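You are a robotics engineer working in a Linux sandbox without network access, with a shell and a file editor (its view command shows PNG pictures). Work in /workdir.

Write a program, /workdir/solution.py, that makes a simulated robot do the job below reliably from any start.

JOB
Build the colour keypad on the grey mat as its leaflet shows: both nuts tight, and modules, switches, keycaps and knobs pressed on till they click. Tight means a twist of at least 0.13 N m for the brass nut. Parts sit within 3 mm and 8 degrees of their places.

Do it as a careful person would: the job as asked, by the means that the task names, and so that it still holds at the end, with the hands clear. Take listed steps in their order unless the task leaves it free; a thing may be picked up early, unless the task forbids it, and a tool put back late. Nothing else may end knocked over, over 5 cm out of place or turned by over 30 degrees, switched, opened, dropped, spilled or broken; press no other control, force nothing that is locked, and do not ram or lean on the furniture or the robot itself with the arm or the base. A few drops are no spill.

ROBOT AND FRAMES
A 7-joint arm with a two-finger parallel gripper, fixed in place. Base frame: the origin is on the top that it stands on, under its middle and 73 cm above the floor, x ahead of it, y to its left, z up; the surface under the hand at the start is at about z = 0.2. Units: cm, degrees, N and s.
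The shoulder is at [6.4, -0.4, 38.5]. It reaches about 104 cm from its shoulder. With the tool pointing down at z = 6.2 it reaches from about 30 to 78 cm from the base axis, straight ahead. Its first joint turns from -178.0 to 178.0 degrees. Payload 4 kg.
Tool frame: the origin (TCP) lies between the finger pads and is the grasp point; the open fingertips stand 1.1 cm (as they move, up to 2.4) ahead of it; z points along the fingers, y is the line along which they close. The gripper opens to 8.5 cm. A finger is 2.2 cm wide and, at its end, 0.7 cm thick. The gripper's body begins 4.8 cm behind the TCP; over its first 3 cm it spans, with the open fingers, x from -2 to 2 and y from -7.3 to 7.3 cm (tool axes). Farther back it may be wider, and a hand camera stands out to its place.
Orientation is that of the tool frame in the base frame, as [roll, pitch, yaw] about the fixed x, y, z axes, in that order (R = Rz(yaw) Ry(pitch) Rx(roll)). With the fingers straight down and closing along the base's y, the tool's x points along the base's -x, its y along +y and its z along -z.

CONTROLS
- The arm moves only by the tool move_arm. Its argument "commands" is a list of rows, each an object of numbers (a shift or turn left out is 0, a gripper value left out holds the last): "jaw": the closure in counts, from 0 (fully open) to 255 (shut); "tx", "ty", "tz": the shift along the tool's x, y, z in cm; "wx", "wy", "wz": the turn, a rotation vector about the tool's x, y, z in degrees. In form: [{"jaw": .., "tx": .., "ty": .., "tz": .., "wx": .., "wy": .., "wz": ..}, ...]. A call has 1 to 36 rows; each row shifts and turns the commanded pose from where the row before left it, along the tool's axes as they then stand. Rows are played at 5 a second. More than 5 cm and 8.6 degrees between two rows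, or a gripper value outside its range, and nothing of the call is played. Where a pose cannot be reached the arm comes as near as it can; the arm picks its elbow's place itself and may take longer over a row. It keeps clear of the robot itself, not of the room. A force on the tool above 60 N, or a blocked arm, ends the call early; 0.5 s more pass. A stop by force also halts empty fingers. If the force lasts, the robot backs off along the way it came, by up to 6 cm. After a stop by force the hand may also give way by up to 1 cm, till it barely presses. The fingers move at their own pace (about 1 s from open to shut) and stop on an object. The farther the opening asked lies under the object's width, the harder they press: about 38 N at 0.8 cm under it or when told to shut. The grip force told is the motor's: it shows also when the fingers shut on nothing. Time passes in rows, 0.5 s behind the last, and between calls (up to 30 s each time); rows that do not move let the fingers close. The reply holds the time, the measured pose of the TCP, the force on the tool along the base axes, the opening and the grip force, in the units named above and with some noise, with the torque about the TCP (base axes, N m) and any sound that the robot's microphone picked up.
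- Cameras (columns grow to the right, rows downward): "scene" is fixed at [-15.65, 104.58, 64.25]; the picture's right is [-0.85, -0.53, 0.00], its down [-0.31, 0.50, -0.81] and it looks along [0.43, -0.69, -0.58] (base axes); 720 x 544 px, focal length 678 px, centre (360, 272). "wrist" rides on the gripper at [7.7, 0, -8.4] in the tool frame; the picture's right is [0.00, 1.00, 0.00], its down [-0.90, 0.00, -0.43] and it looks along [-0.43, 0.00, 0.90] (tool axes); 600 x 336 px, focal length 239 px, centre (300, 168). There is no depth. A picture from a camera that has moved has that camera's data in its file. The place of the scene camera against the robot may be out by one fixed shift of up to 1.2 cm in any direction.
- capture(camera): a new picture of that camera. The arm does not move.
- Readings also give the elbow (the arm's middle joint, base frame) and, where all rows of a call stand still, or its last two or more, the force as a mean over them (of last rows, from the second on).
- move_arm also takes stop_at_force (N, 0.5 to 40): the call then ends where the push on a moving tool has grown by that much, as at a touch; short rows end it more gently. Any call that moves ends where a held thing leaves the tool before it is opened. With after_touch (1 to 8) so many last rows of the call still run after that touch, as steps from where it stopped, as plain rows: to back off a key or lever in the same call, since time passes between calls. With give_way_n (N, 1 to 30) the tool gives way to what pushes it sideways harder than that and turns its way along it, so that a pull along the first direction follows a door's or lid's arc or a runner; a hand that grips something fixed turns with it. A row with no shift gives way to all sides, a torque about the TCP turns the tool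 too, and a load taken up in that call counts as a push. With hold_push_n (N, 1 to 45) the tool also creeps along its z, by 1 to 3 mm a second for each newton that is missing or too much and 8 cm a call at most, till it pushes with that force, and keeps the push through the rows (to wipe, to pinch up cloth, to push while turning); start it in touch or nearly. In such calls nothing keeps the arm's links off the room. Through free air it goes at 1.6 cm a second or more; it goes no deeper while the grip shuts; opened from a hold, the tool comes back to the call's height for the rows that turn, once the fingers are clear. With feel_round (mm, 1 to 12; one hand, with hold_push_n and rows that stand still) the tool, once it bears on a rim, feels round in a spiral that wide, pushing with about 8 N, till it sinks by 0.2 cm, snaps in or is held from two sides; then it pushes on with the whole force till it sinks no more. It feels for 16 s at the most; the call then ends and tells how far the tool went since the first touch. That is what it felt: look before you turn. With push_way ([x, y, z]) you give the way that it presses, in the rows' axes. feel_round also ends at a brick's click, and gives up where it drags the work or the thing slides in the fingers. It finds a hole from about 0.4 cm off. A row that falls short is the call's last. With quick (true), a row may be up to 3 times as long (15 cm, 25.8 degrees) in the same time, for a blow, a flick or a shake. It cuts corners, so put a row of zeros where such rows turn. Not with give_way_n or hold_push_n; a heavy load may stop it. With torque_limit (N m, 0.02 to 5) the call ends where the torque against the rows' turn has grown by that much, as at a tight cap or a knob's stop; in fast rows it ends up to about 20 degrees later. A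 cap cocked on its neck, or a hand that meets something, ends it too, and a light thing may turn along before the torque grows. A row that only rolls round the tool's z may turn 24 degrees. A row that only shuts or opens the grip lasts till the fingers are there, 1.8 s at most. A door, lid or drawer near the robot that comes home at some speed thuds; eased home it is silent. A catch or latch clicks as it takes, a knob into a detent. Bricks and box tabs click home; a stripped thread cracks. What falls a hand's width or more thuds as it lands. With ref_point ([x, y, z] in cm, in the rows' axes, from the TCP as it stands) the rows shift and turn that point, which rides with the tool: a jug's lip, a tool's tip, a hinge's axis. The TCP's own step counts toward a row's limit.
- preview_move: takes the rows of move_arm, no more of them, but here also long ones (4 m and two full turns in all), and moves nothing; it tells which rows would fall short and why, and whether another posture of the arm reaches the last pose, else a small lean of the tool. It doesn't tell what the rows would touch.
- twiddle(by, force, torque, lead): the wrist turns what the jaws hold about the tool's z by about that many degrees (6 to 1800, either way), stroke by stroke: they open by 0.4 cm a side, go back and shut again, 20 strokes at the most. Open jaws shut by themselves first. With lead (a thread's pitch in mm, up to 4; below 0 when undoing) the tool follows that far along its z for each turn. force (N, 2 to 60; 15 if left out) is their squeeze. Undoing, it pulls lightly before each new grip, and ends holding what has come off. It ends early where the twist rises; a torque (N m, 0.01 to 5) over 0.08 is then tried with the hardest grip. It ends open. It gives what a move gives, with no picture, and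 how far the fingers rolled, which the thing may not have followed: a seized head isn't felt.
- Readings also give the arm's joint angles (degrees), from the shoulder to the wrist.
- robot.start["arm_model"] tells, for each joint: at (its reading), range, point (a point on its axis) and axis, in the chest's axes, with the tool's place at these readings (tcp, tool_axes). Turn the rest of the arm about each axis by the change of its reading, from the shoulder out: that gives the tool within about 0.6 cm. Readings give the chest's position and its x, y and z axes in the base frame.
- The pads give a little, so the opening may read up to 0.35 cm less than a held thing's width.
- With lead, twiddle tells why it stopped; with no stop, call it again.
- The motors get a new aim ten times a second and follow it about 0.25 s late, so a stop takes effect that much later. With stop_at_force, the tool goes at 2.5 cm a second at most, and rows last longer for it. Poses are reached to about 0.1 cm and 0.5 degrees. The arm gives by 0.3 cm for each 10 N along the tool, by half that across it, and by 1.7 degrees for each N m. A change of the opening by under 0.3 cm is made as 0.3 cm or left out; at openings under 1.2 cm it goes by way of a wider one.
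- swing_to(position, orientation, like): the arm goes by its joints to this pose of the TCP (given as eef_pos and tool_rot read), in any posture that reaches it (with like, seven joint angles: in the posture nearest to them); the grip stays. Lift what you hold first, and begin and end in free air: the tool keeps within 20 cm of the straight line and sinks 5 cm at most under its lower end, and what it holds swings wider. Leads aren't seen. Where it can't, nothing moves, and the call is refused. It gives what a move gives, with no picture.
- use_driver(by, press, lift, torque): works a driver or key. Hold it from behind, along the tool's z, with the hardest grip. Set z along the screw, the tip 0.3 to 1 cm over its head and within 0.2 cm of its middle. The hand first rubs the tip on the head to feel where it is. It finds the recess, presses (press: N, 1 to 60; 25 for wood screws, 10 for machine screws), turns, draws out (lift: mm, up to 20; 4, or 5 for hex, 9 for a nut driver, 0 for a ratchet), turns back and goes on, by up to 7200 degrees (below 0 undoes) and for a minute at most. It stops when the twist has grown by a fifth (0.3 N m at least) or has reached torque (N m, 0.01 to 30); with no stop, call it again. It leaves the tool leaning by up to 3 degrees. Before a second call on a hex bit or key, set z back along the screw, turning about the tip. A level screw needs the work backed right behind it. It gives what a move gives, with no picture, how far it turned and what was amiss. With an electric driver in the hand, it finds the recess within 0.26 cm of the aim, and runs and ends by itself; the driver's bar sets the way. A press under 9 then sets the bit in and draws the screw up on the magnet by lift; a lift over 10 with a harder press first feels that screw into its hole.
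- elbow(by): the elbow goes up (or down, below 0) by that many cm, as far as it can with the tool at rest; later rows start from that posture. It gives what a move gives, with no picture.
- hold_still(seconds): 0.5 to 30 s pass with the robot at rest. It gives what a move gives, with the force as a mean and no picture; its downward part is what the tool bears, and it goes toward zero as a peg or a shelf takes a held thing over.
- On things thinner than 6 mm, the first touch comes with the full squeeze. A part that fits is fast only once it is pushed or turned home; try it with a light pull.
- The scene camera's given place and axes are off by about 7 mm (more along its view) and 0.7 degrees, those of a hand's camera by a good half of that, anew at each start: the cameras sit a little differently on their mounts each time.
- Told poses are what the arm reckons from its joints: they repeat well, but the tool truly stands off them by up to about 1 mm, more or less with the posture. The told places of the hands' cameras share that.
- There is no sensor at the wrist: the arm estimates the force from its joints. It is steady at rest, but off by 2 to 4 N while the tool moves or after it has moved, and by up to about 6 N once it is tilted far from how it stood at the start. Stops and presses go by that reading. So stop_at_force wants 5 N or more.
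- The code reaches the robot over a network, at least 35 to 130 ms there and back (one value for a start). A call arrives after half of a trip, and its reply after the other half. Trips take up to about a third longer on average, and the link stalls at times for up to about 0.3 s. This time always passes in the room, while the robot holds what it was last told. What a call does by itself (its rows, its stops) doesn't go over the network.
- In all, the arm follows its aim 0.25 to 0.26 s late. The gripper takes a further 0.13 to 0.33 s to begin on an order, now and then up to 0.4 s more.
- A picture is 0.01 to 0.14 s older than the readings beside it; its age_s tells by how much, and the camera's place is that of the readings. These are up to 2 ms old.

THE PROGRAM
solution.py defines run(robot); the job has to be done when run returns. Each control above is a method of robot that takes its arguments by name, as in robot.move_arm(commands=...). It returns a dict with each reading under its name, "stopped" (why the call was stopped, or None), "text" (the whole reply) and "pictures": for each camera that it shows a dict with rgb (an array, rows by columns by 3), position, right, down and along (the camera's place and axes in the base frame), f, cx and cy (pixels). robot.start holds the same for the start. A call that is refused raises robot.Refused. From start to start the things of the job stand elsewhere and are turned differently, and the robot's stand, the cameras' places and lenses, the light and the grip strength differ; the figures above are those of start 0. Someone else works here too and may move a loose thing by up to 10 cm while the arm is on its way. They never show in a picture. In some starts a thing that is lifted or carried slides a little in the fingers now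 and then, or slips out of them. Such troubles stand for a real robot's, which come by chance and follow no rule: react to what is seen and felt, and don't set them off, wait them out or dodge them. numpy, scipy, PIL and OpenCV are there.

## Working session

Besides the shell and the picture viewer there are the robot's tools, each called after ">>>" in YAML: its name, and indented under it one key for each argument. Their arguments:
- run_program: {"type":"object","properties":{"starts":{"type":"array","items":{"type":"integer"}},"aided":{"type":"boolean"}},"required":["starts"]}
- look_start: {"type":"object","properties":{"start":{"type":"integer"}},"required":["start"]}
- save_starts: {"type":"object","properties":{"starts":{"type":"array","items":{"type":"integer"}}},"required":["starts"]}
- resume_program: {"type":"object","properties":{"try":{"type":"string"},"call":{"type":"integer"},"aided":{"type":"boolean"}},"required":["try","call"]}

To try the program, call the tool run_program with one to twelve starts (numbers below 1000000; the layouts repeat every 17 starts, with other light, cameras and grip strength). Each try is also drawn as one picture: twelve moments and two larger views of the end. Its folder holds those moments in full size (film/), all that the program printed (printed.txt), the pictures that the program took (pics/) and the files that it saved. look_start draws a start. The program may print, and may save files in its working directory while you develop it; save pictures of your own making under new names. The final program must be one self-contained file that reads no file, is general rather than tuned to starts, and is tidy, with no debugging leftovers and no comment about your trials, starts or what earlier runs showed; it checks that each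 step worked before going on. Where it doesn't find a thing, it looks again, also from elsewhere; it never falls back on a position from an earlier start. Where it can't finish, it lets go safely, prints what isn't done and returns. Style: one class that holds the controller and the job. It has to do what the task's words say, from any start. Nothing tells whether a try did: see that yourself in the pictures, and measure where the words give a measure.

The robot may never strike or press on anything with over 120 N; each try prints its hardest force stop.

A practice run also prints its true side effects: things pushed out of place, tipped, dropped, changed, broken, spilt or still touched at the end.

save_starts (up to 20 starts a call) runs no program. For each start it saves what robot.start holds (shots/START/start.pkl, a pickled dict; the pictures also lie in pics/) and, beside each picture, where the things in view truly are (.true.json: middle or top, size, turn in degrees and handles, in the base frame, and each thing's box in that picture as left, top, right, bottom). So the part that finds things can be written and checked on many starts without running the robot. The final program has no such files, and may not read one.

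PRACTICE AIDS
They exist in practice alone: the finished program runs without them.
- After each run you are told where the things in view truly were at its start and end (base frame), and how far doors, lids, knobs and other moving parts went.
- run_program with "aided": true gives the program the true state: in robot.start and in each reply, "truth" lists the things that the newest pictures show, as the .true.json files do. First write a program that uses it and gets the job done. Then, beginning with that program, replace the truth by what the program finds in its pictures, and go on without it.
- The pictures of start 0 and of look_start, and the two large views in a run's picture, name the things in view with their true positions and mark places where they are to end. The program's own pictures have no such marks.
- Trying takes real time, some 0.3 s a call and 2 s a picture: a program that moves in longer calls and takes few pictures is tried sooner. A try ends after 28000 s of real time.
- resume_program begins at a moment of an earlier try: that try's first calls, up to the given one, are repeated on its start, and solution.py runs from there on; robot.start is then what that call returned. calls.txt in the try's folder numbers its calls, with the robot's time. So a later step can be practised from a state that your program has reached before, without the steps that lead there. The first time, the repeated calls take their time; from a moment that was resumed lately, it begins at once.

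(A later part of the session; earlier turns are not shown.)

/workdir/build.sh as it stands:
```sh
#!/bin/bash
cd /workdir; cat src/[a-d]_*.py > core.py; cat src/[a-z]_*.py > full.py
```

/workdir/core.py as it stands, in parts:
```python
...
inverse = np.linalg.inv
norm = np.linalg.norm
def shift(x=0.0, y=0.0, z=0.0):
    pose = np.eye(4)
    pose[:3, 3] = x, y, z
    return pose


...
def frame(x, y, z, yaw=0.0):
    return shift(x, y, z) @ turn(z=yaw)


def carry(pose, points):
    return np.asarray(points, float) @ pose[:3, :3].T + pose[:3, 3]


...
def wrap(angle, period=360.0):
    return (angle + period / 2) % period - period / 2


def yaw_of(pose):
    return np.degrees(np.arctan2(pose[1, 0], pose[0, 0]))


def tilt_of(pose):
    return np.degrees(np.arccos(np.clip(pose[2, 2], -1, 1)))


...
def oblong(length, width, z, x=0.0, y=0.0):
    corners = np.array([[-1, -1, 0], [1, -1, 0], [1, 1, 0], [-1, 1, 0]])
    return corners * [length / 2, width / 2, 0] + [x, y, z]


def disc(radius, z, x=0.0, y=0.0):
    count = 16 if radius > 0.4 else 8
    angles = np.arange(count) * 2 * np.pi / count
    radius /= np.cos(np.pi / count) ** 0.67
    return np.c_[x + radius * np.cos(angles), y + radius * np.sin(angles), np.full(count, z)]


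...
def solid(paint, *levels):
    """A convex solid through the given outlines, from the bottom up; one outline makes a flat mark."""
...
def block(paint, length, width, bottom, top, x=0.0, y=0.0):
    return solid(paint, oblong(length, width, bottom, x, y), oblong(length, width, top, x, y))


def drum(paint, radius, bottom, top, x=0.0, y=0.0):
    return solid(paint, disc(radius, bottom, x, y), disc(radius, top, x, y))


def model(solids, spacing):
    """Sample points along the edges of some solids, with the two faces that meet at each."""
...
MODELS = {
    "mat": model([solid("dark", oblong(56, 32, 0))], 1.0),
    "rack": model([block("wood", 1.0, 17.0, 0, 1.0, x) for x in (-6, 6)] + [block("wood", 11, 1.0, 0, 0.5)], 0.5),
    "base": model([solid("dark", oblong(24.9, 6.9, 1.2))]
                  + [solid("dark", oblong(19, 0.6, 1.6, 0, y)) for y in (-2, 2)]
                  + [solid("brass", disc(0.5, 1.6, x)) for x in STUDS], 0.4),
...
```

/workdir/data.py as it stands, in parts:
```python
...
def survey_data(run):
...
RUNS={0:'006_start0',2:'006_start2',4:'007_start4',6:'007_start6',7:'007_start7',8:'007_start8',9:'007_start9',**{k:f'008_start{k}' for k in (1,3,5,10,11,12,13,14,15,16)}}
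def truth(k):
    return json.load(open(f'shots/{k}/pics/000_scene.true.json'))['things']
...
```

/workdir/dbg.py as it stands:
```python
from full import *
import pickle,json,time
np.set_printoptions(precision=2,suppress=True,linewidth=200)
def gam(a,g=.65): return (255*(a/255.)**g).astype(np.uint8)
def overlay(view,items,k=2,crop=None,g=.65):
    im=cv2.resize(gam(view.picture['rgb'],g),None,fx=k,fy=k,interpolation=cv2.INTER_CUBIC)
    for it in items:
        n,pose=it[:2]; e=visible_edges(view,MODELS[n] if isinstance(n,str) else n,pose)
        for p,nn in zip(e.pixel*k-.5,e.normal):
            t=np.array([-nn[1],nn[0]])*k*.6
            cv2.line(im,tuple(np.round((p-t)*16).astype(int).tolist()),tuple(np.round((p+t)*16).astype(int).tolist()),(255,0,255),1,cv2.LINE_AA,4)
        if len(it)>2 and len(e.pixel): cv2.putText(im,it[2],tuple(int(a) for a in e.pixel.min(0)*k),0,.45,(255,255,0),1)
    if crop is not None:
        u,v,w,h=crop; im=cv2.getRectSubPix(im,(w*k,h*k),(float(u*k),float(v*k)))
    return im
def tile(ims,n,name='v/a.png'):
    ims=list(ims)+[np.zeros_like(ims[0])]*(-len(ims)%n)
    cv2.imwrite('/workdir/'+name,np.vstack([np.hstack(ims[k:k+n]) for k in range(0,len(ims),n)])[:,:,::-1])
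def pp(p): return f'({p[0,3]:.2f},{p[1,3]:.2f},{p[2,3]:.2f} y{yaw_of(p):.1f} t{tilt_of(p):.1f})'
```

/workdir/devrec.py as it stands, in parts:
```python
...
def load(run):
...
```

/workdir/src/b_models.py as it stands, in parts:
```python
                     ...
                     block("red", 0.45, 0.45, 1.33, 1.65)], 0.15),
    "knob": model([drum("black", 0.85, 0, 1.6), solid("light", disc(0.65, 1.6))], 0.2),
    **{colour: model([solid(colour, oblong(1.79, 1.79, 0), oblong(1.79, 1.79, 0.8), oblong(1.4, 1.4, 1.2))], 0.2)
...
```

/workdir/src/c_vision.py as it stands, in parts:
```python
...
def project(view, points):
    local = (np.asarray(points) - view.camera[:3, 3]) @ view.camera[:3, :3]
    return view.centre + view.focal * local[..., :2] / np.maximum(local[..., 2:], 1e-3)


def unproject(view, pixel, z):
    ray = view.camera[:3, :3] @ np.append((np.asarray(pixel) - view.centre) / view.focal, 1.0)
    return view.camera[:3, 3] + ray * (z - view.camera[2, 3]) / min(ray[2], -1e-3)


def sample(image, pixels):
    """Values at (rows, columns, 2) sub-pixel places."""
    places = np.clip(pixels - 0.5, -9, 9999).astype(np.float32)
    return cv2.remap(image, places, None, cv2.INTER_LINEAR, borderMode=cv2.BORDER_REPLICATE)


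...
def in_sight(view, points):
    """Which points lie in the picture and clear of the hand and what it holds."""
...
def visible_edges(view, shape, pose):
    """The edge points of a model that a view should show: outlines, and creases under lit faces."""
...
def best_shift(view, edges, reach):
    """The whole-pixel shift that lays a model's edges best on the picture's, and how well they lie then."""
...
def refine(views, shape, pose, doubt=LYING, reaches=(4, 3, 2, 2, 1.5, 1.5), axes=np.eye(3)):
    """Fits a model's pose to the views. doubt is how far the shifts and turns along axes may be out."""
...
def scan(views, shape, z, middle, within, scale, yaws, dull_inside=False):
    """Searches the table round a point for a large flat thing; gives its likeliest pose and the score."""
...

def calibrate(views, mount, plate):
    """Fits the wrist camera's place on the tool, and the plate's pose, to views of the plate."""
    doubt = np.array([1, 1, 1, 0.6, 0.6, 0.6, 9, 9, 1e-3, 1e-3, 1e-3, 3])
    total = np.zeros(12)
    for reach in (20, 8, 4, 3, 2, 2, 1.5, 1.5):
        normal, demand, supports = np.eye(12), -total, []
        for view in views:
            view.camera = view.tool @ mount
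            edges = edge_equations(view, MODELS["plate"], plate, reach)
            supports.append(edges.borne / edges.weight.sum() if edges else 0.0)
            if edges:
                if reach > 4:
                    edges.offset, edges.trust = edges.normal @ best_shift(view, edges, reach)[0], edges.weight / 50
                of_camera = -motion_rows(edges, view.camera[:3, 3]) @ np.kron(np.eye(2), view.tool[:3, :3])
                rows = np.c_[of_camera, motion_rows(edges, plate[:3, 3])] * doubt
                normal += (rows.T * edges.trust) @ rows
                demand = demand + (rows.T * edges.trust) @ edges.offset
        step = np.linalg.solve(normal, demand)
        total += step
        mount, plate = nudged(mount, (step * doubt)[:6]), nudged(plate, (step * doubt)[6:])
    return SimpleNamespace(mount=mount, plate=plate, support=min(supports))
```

```bash
cd /workdir && python - <<'E'
s=open('src/c_vision.py').read()
s=s.replace("def calibrate(views, mount, plate):","def calibrate(views, mount, plate, height_doubt):").replace("9, 9, 1e-3, 1e-3, 1e-3, 3])","9, 9, height_doubt, 1e-3, 1e-3, 3])")
open('src/c_vision.py','w').write(s)
E
cat > src/d_parts.py <<'E'
def blobs(view, middle, within):
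    """Places round a point where something small stands out from its surroundings, with its colour."""
    line = np.arange(-within - 3, within + 3, 1 / 6)
    grid = np.dstack([*np.meshgrid(line + middle[0], line + middle[1]), np.full((len(line),) * 2, 0.9)])
    image = sample(cv2.GaussianBlur(view.image, (0, 0), 0.6), project(view, grid))
    background = cv2.medianBlur(np.clip(image * 80 + 128, 0, 255).astype(np.uint8), 31) / 80 - 1.6
    excess = norm(image - background, axis=2)
    salience = cv2.GaussianBlur(excess / (excess + 0.25), (0, 0), 3.5)
    peaks = (salience == cv2.dilate(salience, np.ones((11, 11)))) & (salience > 0.2)
    peaks &= norm(grid[..., :2] - middle[:2], axis=2) < within
    weight = excess[..., None] ** 2
    colour = cv2.blur(image * weight, (7, 7)) / (cv2.blur(weight, (7, 7))[..., None] + 1e-9)
    seen = in_sight(view, grid[peaks])
    return list(zip(grid[peaks][seen], colour[peaks][seen], salience[peaks][seen]))


def locate(view, kind, poses, reach):
    """The best fit of a small part near the given poses, which may be out by reach."""
    shape, trials = MODELS[kind], []
    for pose in poses:
        edges = visible_edges(view, shape, pose)
        if edges.weight.sum() > 8:
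            centre = carry(pose, (shape.low + shape.high) / 2)
            pixels, score = best_shift(view, edges, int(reach * view.focal / norm(centre - view.camera[:3, 3])) + 1)
            trials.append((score, shift(*(unproject(view, project(view, centre) + pixels, centre[2]) - centre)) @ pose))
    if not trials:
        return None
    fit = refine([view], shape, max(trials, key=lambda trial: trial[0])[1], reaches=(2.5, 2, 1.5))
    fit.score = best_shift(view, visible_edges(view, shape, fit.pose), 0)[1]
    return fit


E
./build.sh; cat > t_blob.py <<'E'
from data import *
NAMES={'brass nut':'nut','radio module':'radio','screen module':'screen','key switch':'switch','red keycap':'red','green keycap':'green','blue keycap':'blue'}
rows=[];ims=[]
for k in range(17):
    S=survey_data(RUNS[k]); V=S['V']; nv=S['nv']; T=truth(k); t=time.time(); n=0
    for iv,v in enumerate(V[1:1+nv]+V[5+nv:]):
        mid=unproject(v,(300,130),0); B=blobs(v,mid,26)
        im=gam(v.picture['rgb']).copy()
        for p,c,s in B:
            q=carry(inverse(S['mat']),p)
            big=any(np.all(np.abs(carry(inverse(frame(*t_['centre'],t_['yaw'])),p)[:2])<np.array(t_['size'][:2])/2+.6) for t_ in T[:3])
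            if big or q[0]<-31.5 or q[1]>17.3: continue
            d=[norm(np.array(t_['centre'][:2])-p[:2]) for t_ in T]; j=np.argmin(d); n+=1
            rows.append((k,iv,NAMES.get(T[j]['name'],'?') if d[j]<1.6 else '?',d[j],p,c,s))
            cv2.circle(im,tuple(project(v,p).astype(int).tolist()),int(4+s*20),(255,0,255),1)
        if k==13 and iv<12: ims.append(im)
    print(k,n,round(time.time()-t,1),end='; ')
pickle.dump(rows,open('blobs.pkl','wb')); tile(ims,3)
for n in NAMES.values():
    R=[r for r in rows if r[2]==n]; c=np.array([r[5] for r in R])
    print('\n',n,len(R),'d',np.percentile([r[3] for r in R],[50,95]),'sal',np.percentile([r[6] for r in R],[1,10,50]),'LAB',np.percentile(c,[3,50,97],axis=0).T.tolist().__repr__()[:0],*np.percentile(c,[3,50,97],axis=0).T,end='')
E
python t_blob.py
```

```text
0 155 0.5; 1 121 0.4; 2 152 0.4; 3 148 0.4; 4 149 0.4; 5 144 0.4; 6 132 0.4; 7 145 0.4; 8 127 0.4; 9 149 0.4; 10 162 0.4; 11 165 0.4; 12 158 0.4; 13 143 0.4; 14 155 0.4; 15 171 0.4; 16 149 0.4; 
 nut 154 d [0.2 0.4] sal [0.66 0.71 0.73] LAB  [-0.85 -0.33  0.55] [0.18 0.3  0.34] [0.54 0.7  0.79]
 radio 82 d [0.92 1.51] sal [0.49 0.51 0.61] LAB  [-0.92 -0.32  0.98] [-0.19 -0.08  0.04] [-0.57 -0.29  0.04]
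 screen 78 d [0.4  1.02] sal [0.42 0.6  0.69] LAB  [-1.28 -1.04  0.67] [0.   0.03 0.06] [-0.02  0.03  0.06]
 switch 381 d [0.22 0.83] sal [0.46 0.52 0.55] LAB  [-0.81  0.13  0.43] [0.03 0.19 0.42] [0.08 0.21 0.34]
 red 65 d [0.25 0.49] sal [0.67 0.7  0.74] LAB  [-0.61 -0.22  0.04] [0.78 0.93 1.09] [0.42 0.52 0.6 ]
 green 74 d [0.28 0.56] sal [0.62 0.64 0.68] LAB  [-0.67 -0.29 -0.01] [-0.78 -0.67 -0.55] [0.19 0.22 0.25]
 blue 78 d [0.25 0.51] sal [0.63 0.65 0.69] LAB  [-0.55 -0.18  0.09] [-0.26 -0.22 -0.18] [-0.8  -0.71 -0.64]
```

View /workdir/v/a.png

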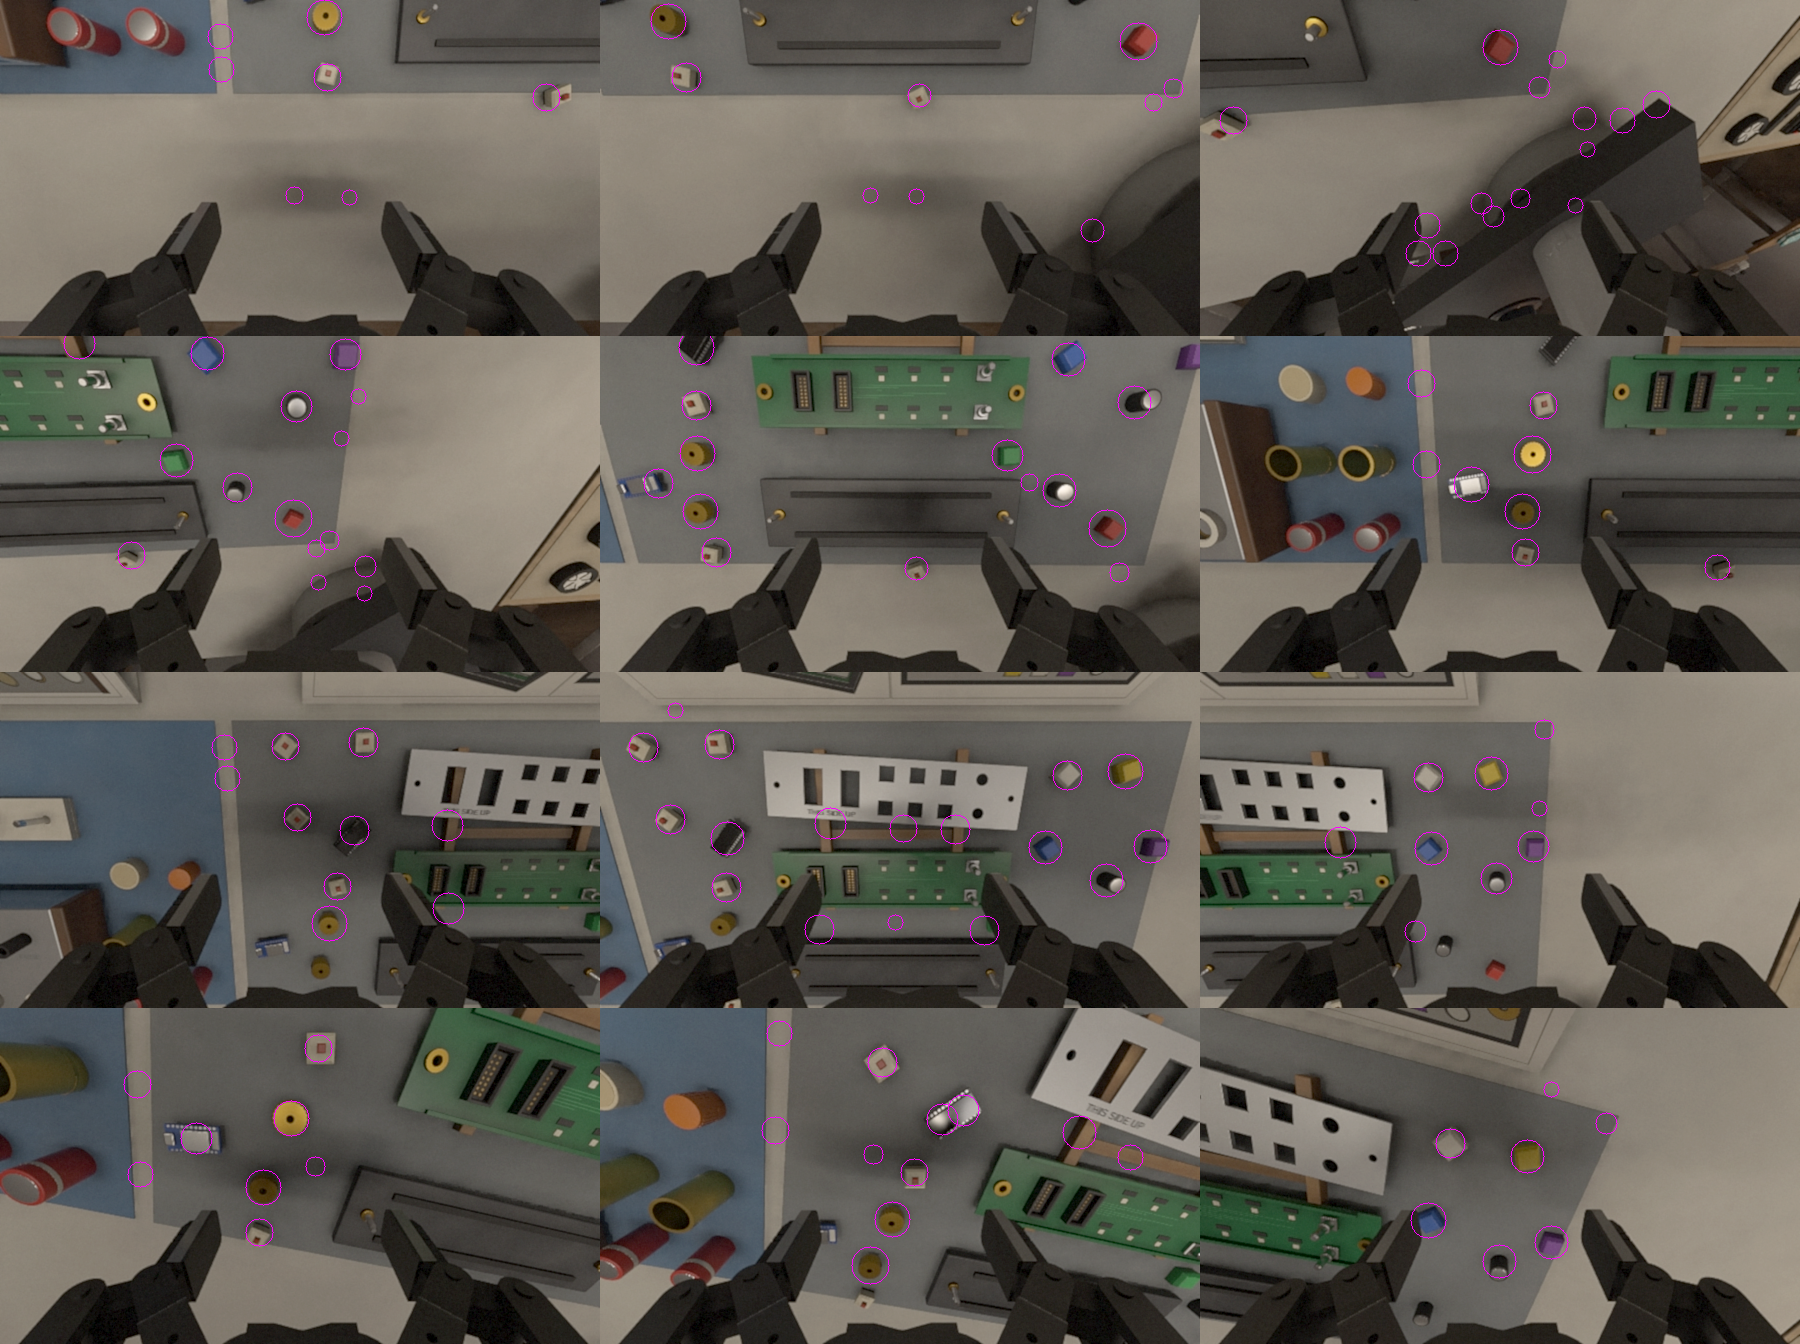

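```bash
cd /workdir && cat > t_knob.py <<'E'
from data import *
S=survey_data(RUNS[14]); V=S['V']; 
import sys
K=model([drum("black", 0.75, 0, 1.7), solid("light", disc(0.62, 1.7))], 0.2)
MODELS['knob']=K
ims=[]
for k,uv in ((14,(-8.3,-12.6)),(6,(21.6,-0.3)),(6,(24.1,6.4))):
    S=survey_data(RUNS[k]); V=S['V']
    p=S['mat']@shift(*uv,0)
    B=[v for v in V[1:] if in_sight(v,p[None,:3,3]).all()]
    B.sort(key=lambda v:norm(v.camera[:3,3]-p[:3,3])); B=B[:4]
    f=locate(B[0],'knob',[p],1.2); f=refine(B,K,f.pose,doubt=LYING)
    print(pp(f.pose),f.support)
    for v in B:
        c=project(v,carry(f.pose,(0,0,.8))); ims.append(overlay(v,[('knob',f.pose)],7,(*c,56,48)))
    ims+=[ims[-1]*0]*(-len(ims)%4)
tile(ims,4)
E
python t_knob.py
```

```text
(18.37,45.98,0.20 y-44.1 t0.0) 0.3778728933655666
(37.44,-6.05,0.20 y-132.4 t0.0) 0.43499760947907873
(40.76,-12.56,0.20 y-129.2 t0.0) 0.4511132861193565
```

View /workdir/v/a.png

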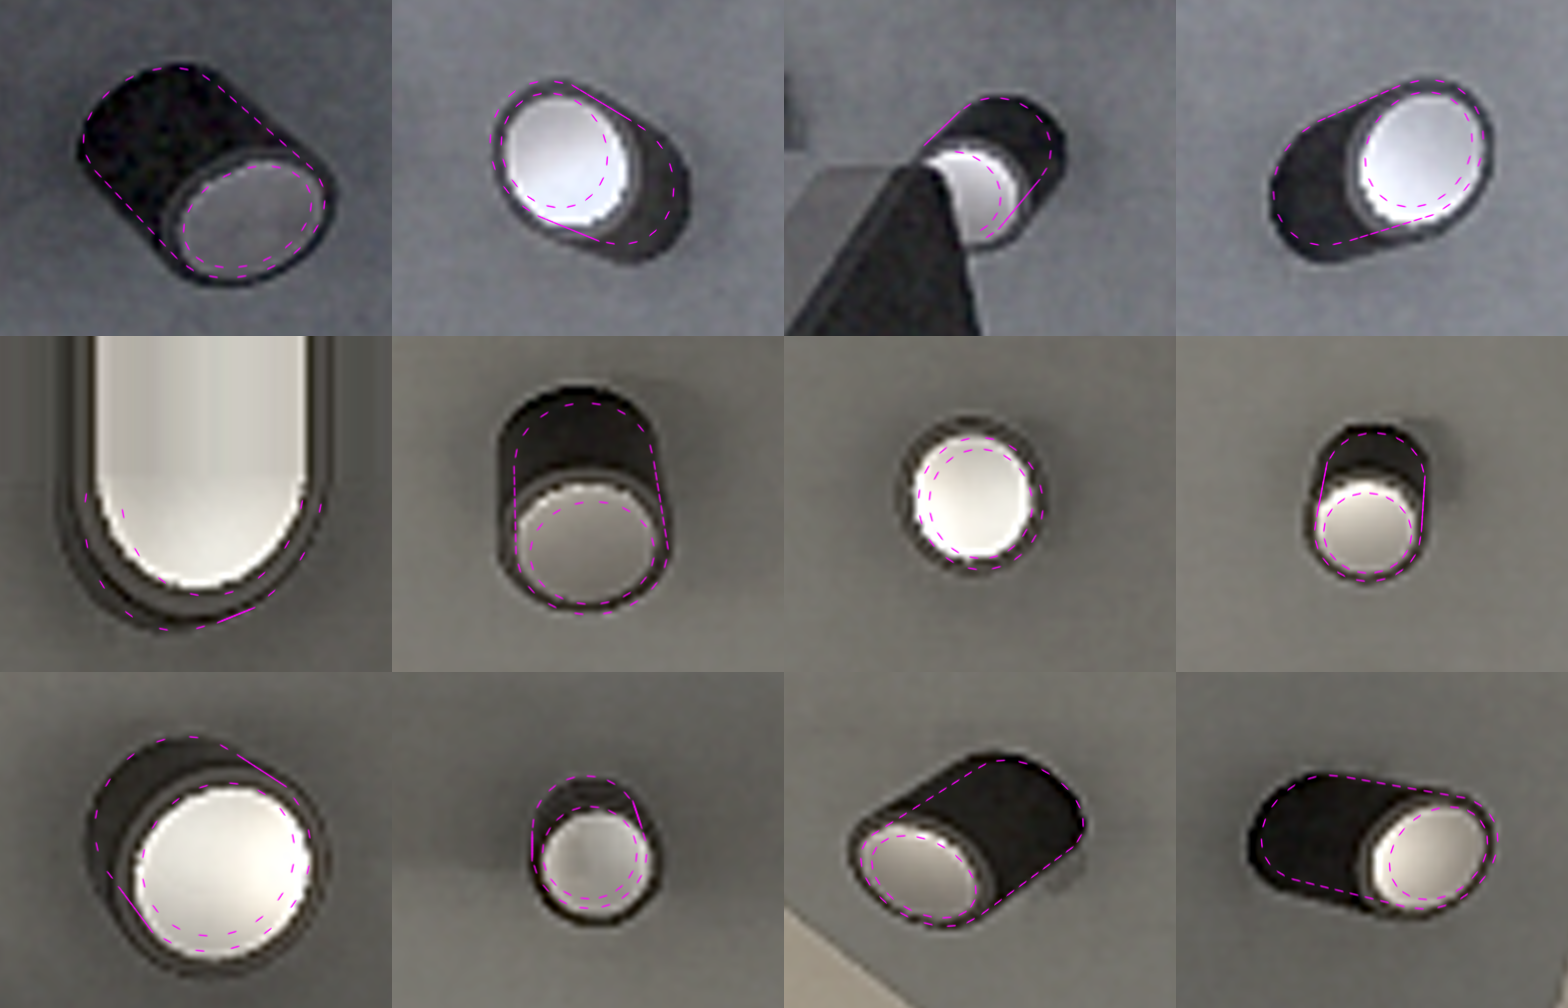

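```bash
cd /workdir && cat > t_knob.py <<'E'
from data import *
D=[]
for k,uv in ((14,(-8.3,-12.6)),(6,(21.6,-0.3)),(6,(24.1,6.4))):
    S=survey_data(RUNS[k]); V=S['V']
    p=S['mat']@shift(*uv,0)
    B=[v for v in V[1:] if in_sight(v,p[None,:3,3]).all()]
    B.sort(key=lambda v:norm(v.camera[:3,3]-p[:3,3])); B=B[:5]
    D.append((B,locate(B[1],'knob',[p],1.2).pose))
def sc(r,h,rt,ht=0):
    K=model([drum("black", r, 0, h), solid("light", disc(rt, h+ht))], 0.2)
    return np.mean([refine(B,K,p).support for B,p in D])
for r in (.85,.9,.95):
  for h in (1.5,1.6,1.7,1.8):
    print(r,h,[round(sc(r,h,rt),2) for rt in (.66,.7,.74,.78)])
print([round(sc(.9,h,.72,ht),3) for h,ht in((1.6,0),(1.6,.05),(1.6,.1),(1.7,0),(1.65,0))])
E
python t_knob.py
```

```text
0.85 1.5 [np.float64(0.69), np.float64(0.72), np.float64(0.72), np.float64(0.71)]
0.85 1.6 [np.float64(0.76), np.float64(0.82), np.float64(0.8), np.float64(0.74)]
0.85 1.7 [np.float64(0.75), np.float64(0.81), np.float64(0.79), np.float64(0.73)]
0.85 1.8 [np.float64(0.69), np.float64(0.71), np.float64(0.7), np.float64(0.67)]
0.9 1.5 [np.float64(0.73), np.float64(0.77), np.float64(0.78), np.float64(0.76)]
0.9 1.6 [np.float64(0.77), np.float64(0.83), np.float64(0.83), np.float64(0.76)]
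0.9 1.7 [np.float64(0.73), np.float64(0.79), np.float64(0.78), np.float64(0.71)]
0.9 1.8 [np.float64(0.66), np.float64(0.69), np.float64(0.69), np.float64(0.65)]
0.95 1.5 [np.float64(0.61), np.float64(0.66), np.float64(0.66), np.float64(0.63)]
0.95 1.6 [np.float64(0.59), np.float64(0.66), np.float64(0.65), np.float64(0.59)]
0.95 1.7 [np.float64(0.54), np.float64(0.59), np.float64(0.58), np.float64(0.51)]
0.95 1.8 [np.float64(0.47), np.float64(0.5), np.float64(0.5), np.float64(0.47)]
[np.float64(0.843), np.float64(0.846), np.float64(0.818), np.float64(0.793), np.float64(0.831)]
```

```bash
cd /workdir && sed -i 's/drum("black", 0.85, 0, 1.6), solid("light", disc(0.65, 1.6))/drum("black", 0.88, 0, 1.62), solid("light", disc(0.72, 1.62))/' src/b_models.py && ./build.sh && cat > t_cls.py <<'E'
from data import *
NAMES={'brass nut':'nut','radio module':'radio','screen module':'screen','key switch':'switch','red keycap':'red','green keycap':'green','blue keycap':'blue'}
HUES={'nut':(.3,.7),'radio':(-.08,-.28),'screen':(.03,.03),'switch':(.2,.2),'knob':(.02,.02),'white':(.03,.05),'red':(.93,.52),'green':(-.67,.22),'blue':(-.22,-.71),'yellow':(.18,.8),'purple':(.4,-.35)}
PER={'nut':1,'knob':1,'radio':360,'screen':180}
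import sys
rows=[]
for k in map(int,sys.argv[2:]):
    S=survey_data(RUNS[k]); V=S['V']; nv=S['nv']; T=truth(k); t=time.time(); n=0
    for iv,v in enumerate(V[1:1+nv]+V[5+nv:]):
        mid=unproject(v,(300,130),0); B=blobs(v,mid,24)
        for p,c,s in B:
            q=carry(inverse(S['mat']),p)
            big=any(np.all(np.abs(carry(inverse(frame(*t_['centre'],t_['yaw'])),p)[:2])<np.array(t_['size'][:2])/2+.6) for t_ in T[:3])
            if big or q[0]<-31.5 or q[1]>17.3 or s<.25: continue
            d=[norm(np.array(t_['centre'][:2])-p[:2]) for t_ in T]; j=np.argmin(d); n+=1
            z=.2 if abs(q[0])<28 and abs(q[1])<16 else 0
            fits={}
            for kind,h in HUES.items():
                if norm(c[1:]-h)<.38:
                    f=locate(v,kind,[frame(p[0],p[1],z,y) for y in range(0,PER.get(kind,90),10)],1.5 if kind in('radio','screen') else .8)
                    if f: fits[kind]=(f.score,f.support,f.pose,f.extent)
            rows.append((k,iv,NAMES.get(T[j]['name'],'?') if d[j]<1.6 else '?',q,p,c,s,fits))
    print(k,n,round(time.time()-t,1),end='; ')
pickle.dump(rows,open(f'cls{sys.argv[1]}.pkl','wb'))
E
export OMP_NUM_THREADS=1 OPENBLAS_NUM_THREADS=1; (python t_cls.py a 0 1 2 3 4 5 6 7 8 & python t_cls.py b 9 10 11 12 13 14 15 16; wait)
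cat > t_cls2.py <<'E'
from data import *
R=pickle.load(open('clsa.pkl','rb'))+pickle.load(open('clsb.pkl','rb'))
kinds=['nut','radio','screen','switch','knob','white','red','green','blue','yellow','purple']
for n in ['nut','radio','screen','switch','red','green','blue','?']:
    Q=[r for r in R if r[2]==n]; print(n,len(Q))
    for kk in kinds:
        s=[r[7][kk][0] for r in Q if kk in r[7]]
        if len(s)>3: print('   ',kk,len(s),np.percentile(s,[2,10,50,90,98]),'wins',sum(1 for r in Q if r[7] and max(r[7],key=lambda a:r[7][a][0])==kk))
E
python t_cls2.py
```

```text
Traceback (most recent call last):
  File "/workdir/t_cls.py", line 20, in <module>
    f=locate(v,kind,[frame(p[0],p[1],z,y) for y in range(0,PER.get(kind,90),10)],1.5 if kind in('radio','screen') else .8)
  File "/workdir/full.py", line 438, in locate
    fit.score = best_shift(view, visible_edges(view, shape, fit.pose), 0)[1]
                ~~~~~~~~~~^^^^^^^^^^^^^^^^^^^^^^^^^^^^^^^^^^^^^^^^^^^^^^^
  File "/workdir/full.py", line 301, in best_shift
    drop = (view.slope[rows[:, :, None], columns[:, None]].reshape(len(rows), -1, 6) @ wanted)[..., 0]
            ~~~~~~~~~~~~~~~~~~~~~~~~~~~~~~~~~~~~~~~~~~~~~~~~~~~~~~^^^^^^^^^^^^^^^^^^
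ValueError: cannot reshape array of size 0 into shape (0,newaxis,6)
Traceback (most recent call last):
  File "/workdir/t_cls.py", line 20, in <module>
    f=locate(v,kind,[frame(p[0],p[1],z,y) for y in range(0,PER.get(kind,90),10)],1.5 if kind in('radio','screen') else .8)
  File "/workdir/full.py", line 438, in locate
    fit.score = best_shift(view, visible_edges(view, shape, fit.pose), 0)[1]
                ~~~~~~~~~~^^^^^^^^^^^^^^^^^^^^^^^^^^^^^^^^^^^^^^^^^^^^^^^
  File "/workdir/full.py", line 301, in best_shift
    drop = (view.slope[rows[:, :, None], columns[:, None]].reshape(len(rows), -1, 6) @ wanted)[..., 0]
            ~~~~~~~~~~~~~~~~~~~~~~~~~~~~~~~~~~~~~~~~~~~~~~~~~~~~~~^^^^^^^^^^^^^^^^^^
ValueError: cannot reshape array of size 0 into shape (0,newaxis,6)
Traceback (most recent call last):
  File "/workdir/t_cls2.py", line 2, in <module>
    R=pickle.load(open('clsa.pkl','rb'))+pickle.load(open('clsb.pkl','rb'))
                  ~~~~^^^^^^^^^^^^^^^^^
FileNotFoundError: [Errno 2] No such file or directory: 'clsa.pkl'
```

```bash
cd /workdir && python - <<'E'
s=open('src/d_parts.py').read()
s=s.replace('''    fit.score = best_shift(view, visible_edges(view, shape, fit.pose), 0)[1]
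    return fit
''','''    if in_sight(view, carry(fit.pose, shape.point)).mean() < 0.8:
        return None
    fit.score = best_shift(view, visible_edges(view, shape, fit.pose), 0)[1]
    return fit
''')
open('src/d_parts.py','w').write(s)
E
./build.sh; export OMP_NUM_THREADS=1 OPENBLAS_NUM_THREADS=1; (python t_cls.py a 0 1 2 3 4 5 6 7 8 & python t_cls.py b 9 10 11 12 13 14 15 16; wait); python t_cls2.py
```

```text
0 137 12.0; 1 112 10.1; 2 138 11.9; 3 130 9.9; 4 121 8.5; 5 130 11.3; 6 111 9.7; 7 131 11.1; 8 112 9.3; 9 127 11.9; 10 141 12.2; 11 145 14.2; 12 129 11.7; 13 124 10.3; 14 129 11.5; 15 152 12.4; 16 131 10.7; nut 148
    nut 136 [0.48 0.56 0.7  0.79 0.81] wins 135
    switch 7 [0.27 0.27 0.36 0.46 0.47] wins 0
    yellow 135 [0.38 0.42 0.53 0.59 0.61] wins 1
radio 79
    radio 70 [0.2  0.26 0.42 0.58 0.62] wins 43
    screen 44 [0.19 0.23 0.34 0.46 0.53] wins 6
    switch 26 [0.24 0.37 0.5  0.57 0.58] wins 2
    knob 48 [0.08 0.11 0.24 0.35 0.42] wins 1
    white 43 [-0.02  0.15  0.48  0.7   0.74] wins 21
    blue 25 [0.16 0.23 0.28 0.36 0.4 ] wins 1
screen 73
    radio 58 [0.04 0.05 0.08 0.14 0.19] wins 0
    screen 65 [0.25 0.32 0.58 0.79 0.82] wins 53
    switch 65 [-0.    0.04  0.13  0.24  0.47] wins 1
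    knob 66 [0.15 0.19 0.26 0.35 0.43] wins 7
    white 65 [-0.01  0.05  0.18  0.38  0.63] wins 9
switch 360
    nut 8 [0.25 0.25 0.3  0.35 0.36] wins 0
    radio 10 [0.07 0.08 0.09 0.12 0.16] wins 0
    screen 284 [0.16 0.2  0.29 0.37 0.42] wins 5
    switch 350 [0.43 0.61 0.71 0.77 0.8 ] wins 344
    knob 294 [0.08 0.17 0.24 0.34 0.4 ] wins 4
    white 309 [0.08 0.16 0.33 0.51 0.62] wins 1
red 63
    red 59 [0.57 0.63 0.69 0.77 0.82] wins 59
green 72
    green 68 [0.6  0.63 0.7  0.77 0.81] wins 68
blue 74
    blue 71 [0.6  0.66 0.71 0.77 0.8 ] wins 71
? 1331
    nut 117 [0.13 0.16 0.34 0.57 0.63] wins 12
    radio 600 [0.03 0.04 0.08 0.14 0.18] wins 18
    screen 921 [0.13 0.18 0.29 0.41 0.53] wins 525
    switch 1013 [-0.    0.05  0.2   0.33  0.58] wins 181
    knob 983 [0.   0.05 0.15 0.75 0.88] wins 187
    white 989 [-0.04  0.01  0.18  0.33  0.66] wins 184
    yellow 59 [0.69 0.71 0.77 0.8  0.81] wins 59
    purple 63 [0.6  0.63 0.7  0.76 0.79] wins 63
```

```bash
cd /workdir && cat > t_rack.py <<'E'
from data import *
ims=[]
for k in (2,10):
    S=survey_data(RUNS[k]); V=S['V'][1:10]
    f=scan(V,MODELS['rack'],MAT_TOP,S['mat'][:2,3],25,3,range(0,180,2)); r=refine(V,MODELS['rack'],f.pose)
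    print(f.score,r.support,pp(inverse(S['mat'])@r.pose))
    for v in (V[7],V[6]):
        ims.append(overlay(v,[('rack',r.pose)],2,(*project(v,r.pose[:3,3]),300,200)))
tile(ims,2)
for k in range(17):
    S=survey_data(RUNS[k]); V=S['V'][1:10]; T=truth(k); out=[]
    for kind,z,n,t in (('base',.2,180,T[0]),('board',1.2,360,T[1]),('board',.2,360,T[1]),('rack',.2,180,None)):
        f=scan(V,MODELS[kind],z,S['mat'][:2,3],36,4,range(0,n,2)); r=refine(V,MODELS[kind],f.pose,FREE if t else LYING)
        out.append(f"{kind} {f.score:.2f} {r.support:.2f} "+(f"{norm(r.pose[:2,3]-t['centre'][:2]):.1f} {wrap(yaw_of(r.pose)-t['yaw'],n):.1f} z{r.pose[2,3]:.2f} t{tilt_of(r.pose):.1f}" if t else pp(inverse(S['mat'])@r.pose)))
    print(k,' | '.join(out))
E
time python t_rack.py
```

```text
0.33686547099927877 0.29794176548543866 (-0.05,5.53,0.00 y179.9 t0.0)
0.33521962883274126 0.3834426728485206 (-0.10,5.55,0.00 y-179.2 t0.0)
0 base 0.44 0.50 0.1 0.0 z0.03 t1.6 | board 0.68 0.58 0.1 -0.1 z1.22 t1.4 | board 0.22 0.28 0.5 0.2 z0.49 t0.5 | rack 0.29 0.15 (-28.35,-10.50,0.00 y90.3 t0.0)
1 base 0.53 0.60 0.1 0.1 z-0.04 t2.5 | board 0.61 0.64 0.2 -0.4 z1.16 t0.1 | board 0.24 0.25 0.7 -0.6 z0.53 t0.3 | rack 0.34 0.21 (-28.84,-10.44,0.00 y90.2 t0.0)
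2 base 0.43 0.43 0.0 0.1 z-0.09 t1.1 | board 0.52 0.42 0.3 -0.2 z0.40 t2.4 | board 0.63 0.54 0.1 -0.0 z0.20 t3.1 | rack 0.31 0.30 (-0.05,5.53,0.00 y179.9 t0.0)
3 base 0.49 0.50 0.1 -0.5 z0.04 t0.7 | board 0.71 0.56 0.1 -0.0 z1.16 t0.4 | board 0.22 0.48 0.2 0.1 z0.90 t1.3 | rack 0.32 0.17 (-28.92,-10.47,0.00 y90.0 t0.0)
4 base 0.39 0.50 0.3 -0.2 z-0.01 t1.5 | board 0.66 0.59 0.2 0.2 z1.18 t0.7 | board 0.23 0.27 0.2 0.1 z0.46 t3.9 | rack 0.28 0.18 (-28.91,-10.49,0.00 y-89.8 t0.0)
5 base 0.46 0.55 0.3 0.3 z-0.01 t2.0 | board 0.71 0.60 0.2 -0.1 z1.19 t1.4 | board 0.22 0.35 0.3 0.1 z0.57 t5.9 | rack 0.30 0.20 (-28.88,-10.48,0.00 y-90.0 t0.0)
6 base 0.52 0.62 0.3 -0.4 z0.12 t0.6 | board 0.63 0.57 0.3 -0.2 z1.22 t0.6 | board 0.23 0.26 0.1 -0.4 z0.46 t1.4 | rack 0.27 0.18 (-28.80,-10.46,-0.00 y-90.3 t0.0)
7 base 0.37 0.33 0.2 -0.7 z-0.05 t0.5 | board 0.66 0.47 0.1 0.2 z1.17 t0.1 | board 0.24 0.28 0.4 0.2 z0.70 t0.3 | rack 0.26 0.17 (1.09,5.51,0.00 y-178.6 t0.0)
8 base 0.43 0.45 0.2 -0.3 z0.08 t0.8 | board 0.65 0.54 0.2 -0.5 z1.18 t0.2 | board 0.19 0.23 0.3 -0.7 z0.50 t4.8 | rack 0.30 0.18 (-27.37,-10.48,0.00 y-89.8 t0.0)
9 base 0.41 0.53 0.3 -0.4 z-0.06 t2.4 | board 0.63 0.62 0.1 -0.1 z1.19 t0.9 | board 0.22 0.37 0.2 -0.6 z0.77 t2.3 | rack 0.30 0.17 (-28.91,-10.46,0.00 y90.1 t0.0)
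10 base 0.48 0.50 0.2 0.1 z-0.01 t2.3 | board 0.50 0.49 0.2 0.5 z0.40 t4.2 | board 0.68 0.59 0.2 0.4 z0.20 t1.3 | rack 0.31 0.40 (-0.07,5.54,0.00 y-179.5 t0.0)
11 base 0.55 0.55 0.2 -0.3 z-0.15 t1.1 | board 0.70 0.52 0.2 -0.0 z1.17 t1.9 | board 0.24 0.27 0.5 0.3 z0.54 t7.5 | rack 0.26 0.18 (-28.92,10.42,0.00 y-90.2 t0.0)
12 base 0.48 0.47 0.4 0.1 z0.03 t1.6 | board 0.66 0.52 0.3 0.5 z1.18 t0.2 | board 0.22 0.29 0.1 0.4 z0.51 t6.3 | rack 0.31 0.21 (-28.94,-10.46,0.00 y90.1 t0.0)
13 base 0.47 0.55 0.2 0.1 z-0.03 t1.6 | board 0.65 0.55 0.2 -0.2 z1.17 t0.3 | board 0.19 0.23 0.2 -0.5 z0.47 t6.0 | rack 0.28 0.15 (-28.98,-10.47,0.00 y-89.9 t0.0)
14 base 0.51 0.57 0.1 -0.5 z0.09 t0.9 | board 0.70 0.64 0.1 -0.0 z1.18 t1.0 | board 0.24 0.36 0.2 0.2 z0.58 t5.1 | rack 0.32 0.19 (-28.87,-10.52,0.00 y90.1 t0.0)
15 base 0.46 0.49 0.2 -0.1 z-0.01 t0.7 | board 0.71 0.61 0.2 -0.0 z1.15 t0.5 | board 0.24 0.34 0.1 0.2 z0.63 t5.1 | rack 0.28 0.17 (-27.83,-10.44,0.00 y90.0 t0.0)
16 base 0.48 0.53 0.2 0.2 z-0.06 t3.0 | board 0.68 0.63 0.1 0.4 z1.18 t0.6 | board 0.20 0.27 0.8 1.0 z0.17 t5.2 | rack 0.29 0.19 (-28.94,-10.46,0.00 y-90.0 t0.0)
real	2m44.252s
user	3m19.780s
sys	0m2.910s
```

View /workdir/v/a.png

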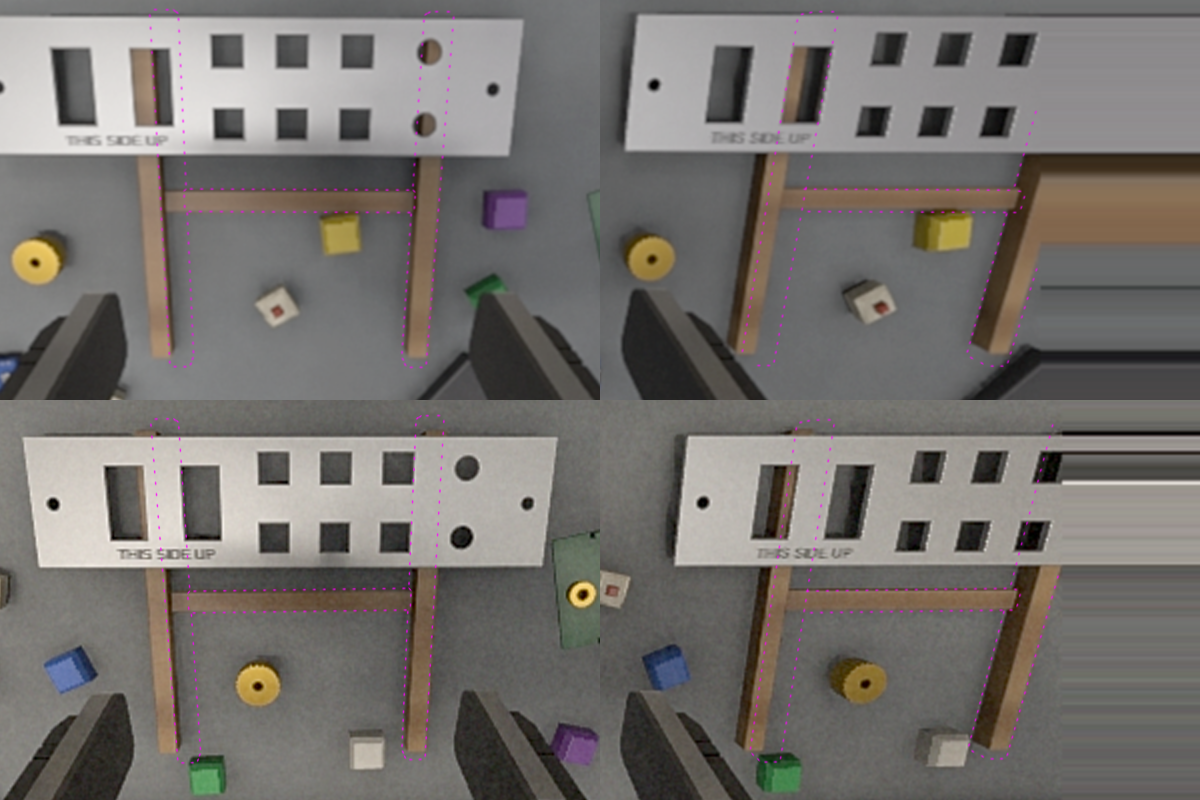

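```bash
cd /workdir && cat > t_base.py <<'E'
from data import *
ims=[]
MODELS['base']=model([block("dark",25,7,0,1.2)]+[block("dark",19,.6,1.2,1.6,0,y) for y in (-2,2)]+[drum("brass",.5,1.2,1.6,x) for x in STUDS]+[drum("light",.2,1.6,3.3,x) for x in STUDS],.4)
for k in (6,12):
    S=survey_data(RUNS[k]); V=S['V']; t=truth(k)[0]
    p=frame(*t['centre'][:2],.2,t['yaw']); r=refine(V[1:],MODELS['base'],p); print(pp(r.pose),r.support)
    for x in (-10.8,10.8):
        q=carry(r.pose,(x*.92,0,1.2)); B=[v for v in V[1:] if in_sight(v,q[None]).all()]; B.sort(key=lambda v:norm(v.camera[:3,3]-q))
        for v in B[:2]: ims.append(overlay(v,[('base',r.pose)],4,(*project(v,q),110,110),.5))
tile(ims,4)
E
python t_base.py
```

```text
(45.55,19.20,0.20 y18.6 t0.0) 0.6386688018674566
(21.56,36.91,0.20 y-92.1 t0.0) 0.503887216244625
```

View /workdir/v/a.png

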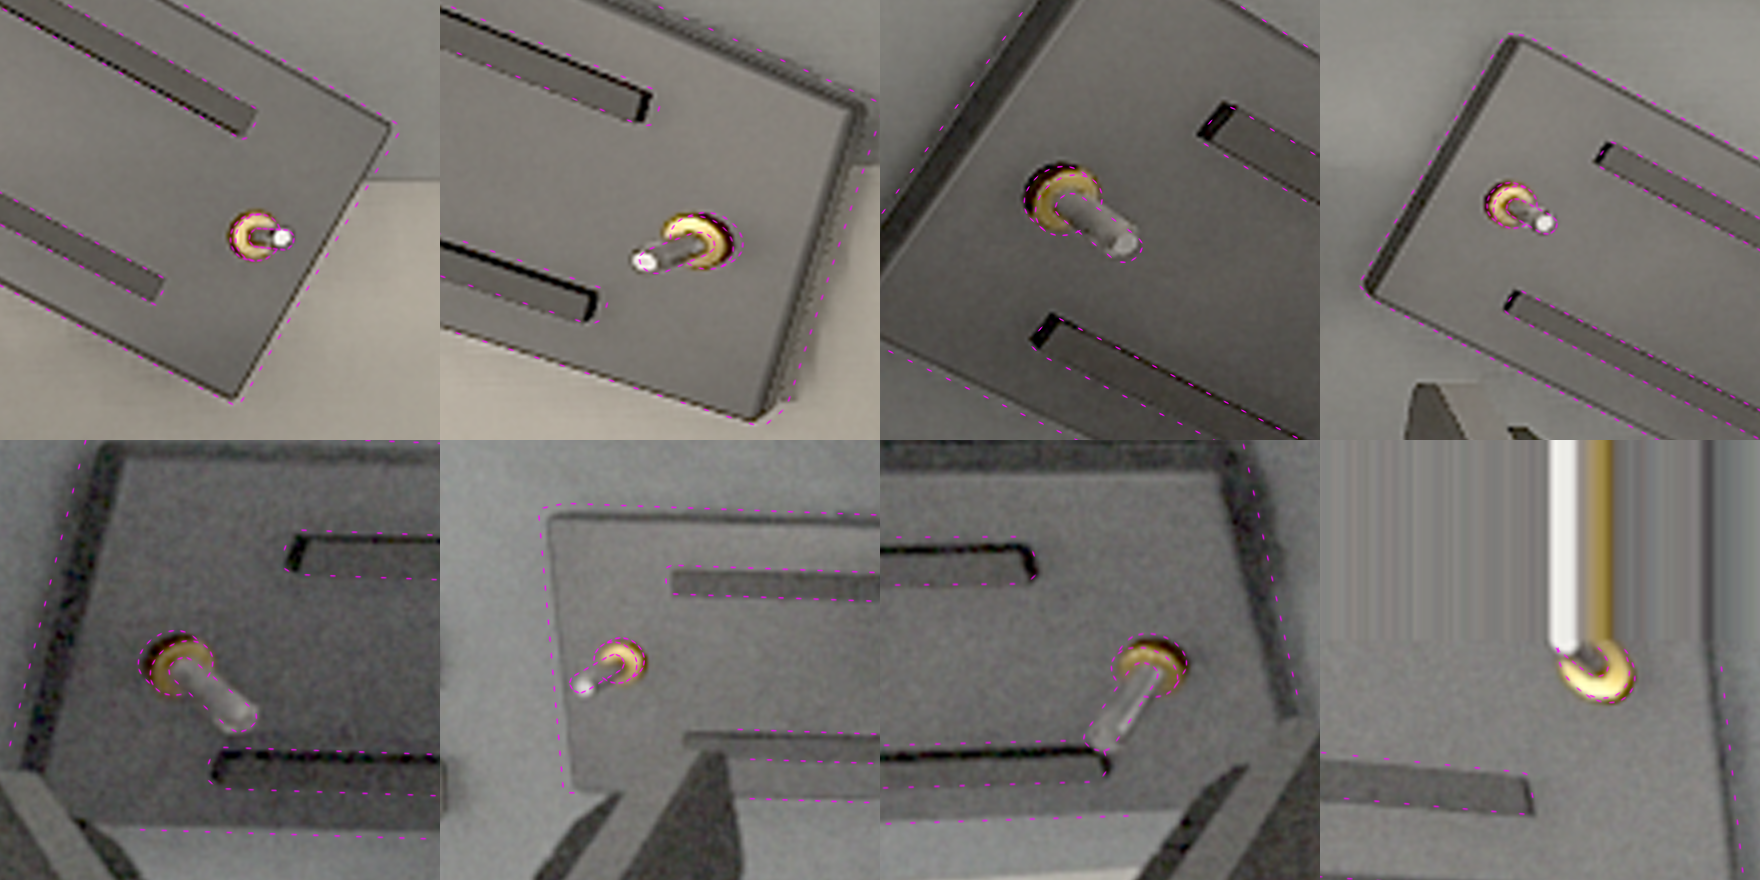

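```bash
cd /workdir && cat > t_base.py <<'E'
from data import *
D=[]
for k in (0,1,4,5,7,8,9,10,12,13,16):
    S=survey_data(RUNS[k]); V=S['V']; t=truth(k)[0]
    p=frame(*t['centre'][:2],.2,t['yaw']); B=[v for v in V[1:] if in_sight(v,carry(p,[(-11,0,1),(11,0,1),(0,0,1)])).sum()>=2]
    D.append((B[:5],refine(B,MODELS['base'],p).pose))
def mk(P):
    return model([solid("dark",oblong(25-P[0],7-P[0],P[1]),oblong(25-P[0],7-P[0],P[2])), solid("light",oblong(25-P[3],7-P[3],P[4]))]+[block("dark",P[5],P[6],P[4],P[7],0,y) for y in (-P[8],P[8])]+[solid("brass",disc(P[9],P[10],x)) for x in STUDS],.6)
def sc(P):
    K=mk(P); return np.mean([refine(B,K,p,reaches=(2,1.5)).support for B,p in D])
P=np.array([0.1,.3,1.05,.3,1.2,19,.6,1.6,2,.5,1.6]); best=sc(P)
for st in (.1,.05):
  for rep in range(2):
    for i in range(len(P)):
        for d in (st,-st):
            Q=P.copy(); Q[i]+=d; s=sc(Q)
            if s>best: best,P=s,Q; break
  print(P,best)
K=mk(P)
for B,p in D: r=refine(B,K,p,FREE); print(pp(r.pose),round(r.support,2),end=' ')
E
time python t_base.py
```

```text
[ 0.    0.4   1.15  0.3   1.   18.9   0.6   1.6   2.    0.6   1.5 ] 0.7010603379588557
[ 0.05  0.35  1.1   0.3   0.95 18.95  0.6   1.6   2.    0.55  1.4 ] 0.7350821950002014
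(22.76,43.34,0.14 y-86.0 t0.2) 0.74 (21.15,-47.20,0.23 y-90.0 t0.0) 0.83 (45.19,15.36,0.19 y-135.0 t0.3) 0.81 (37.22,-22.92,0.20 y-174.6 t0.1) 0.8 (20.69,42.08,0.20 y-91.3 t0.4) 0.55 (17.30,-42.36,0.14 y132.1 t0.3) 0.68 (23.04,41.71,0.15 y-88.2 t0.1) 0.81 (21.09,43.15,0.24 y-89.9 t0.2) 0.76 (21.61,36.85,0.23 y-91.8 t0.1) 0.67 (38.19,8.54,0.16 y-134.9 t0.2) 0.78 (38.46,8.17,0.23 y-133.0 t0.4) 0.86 
real	0m13.984s
user	0m13.653s
sys	0m0.516s
```

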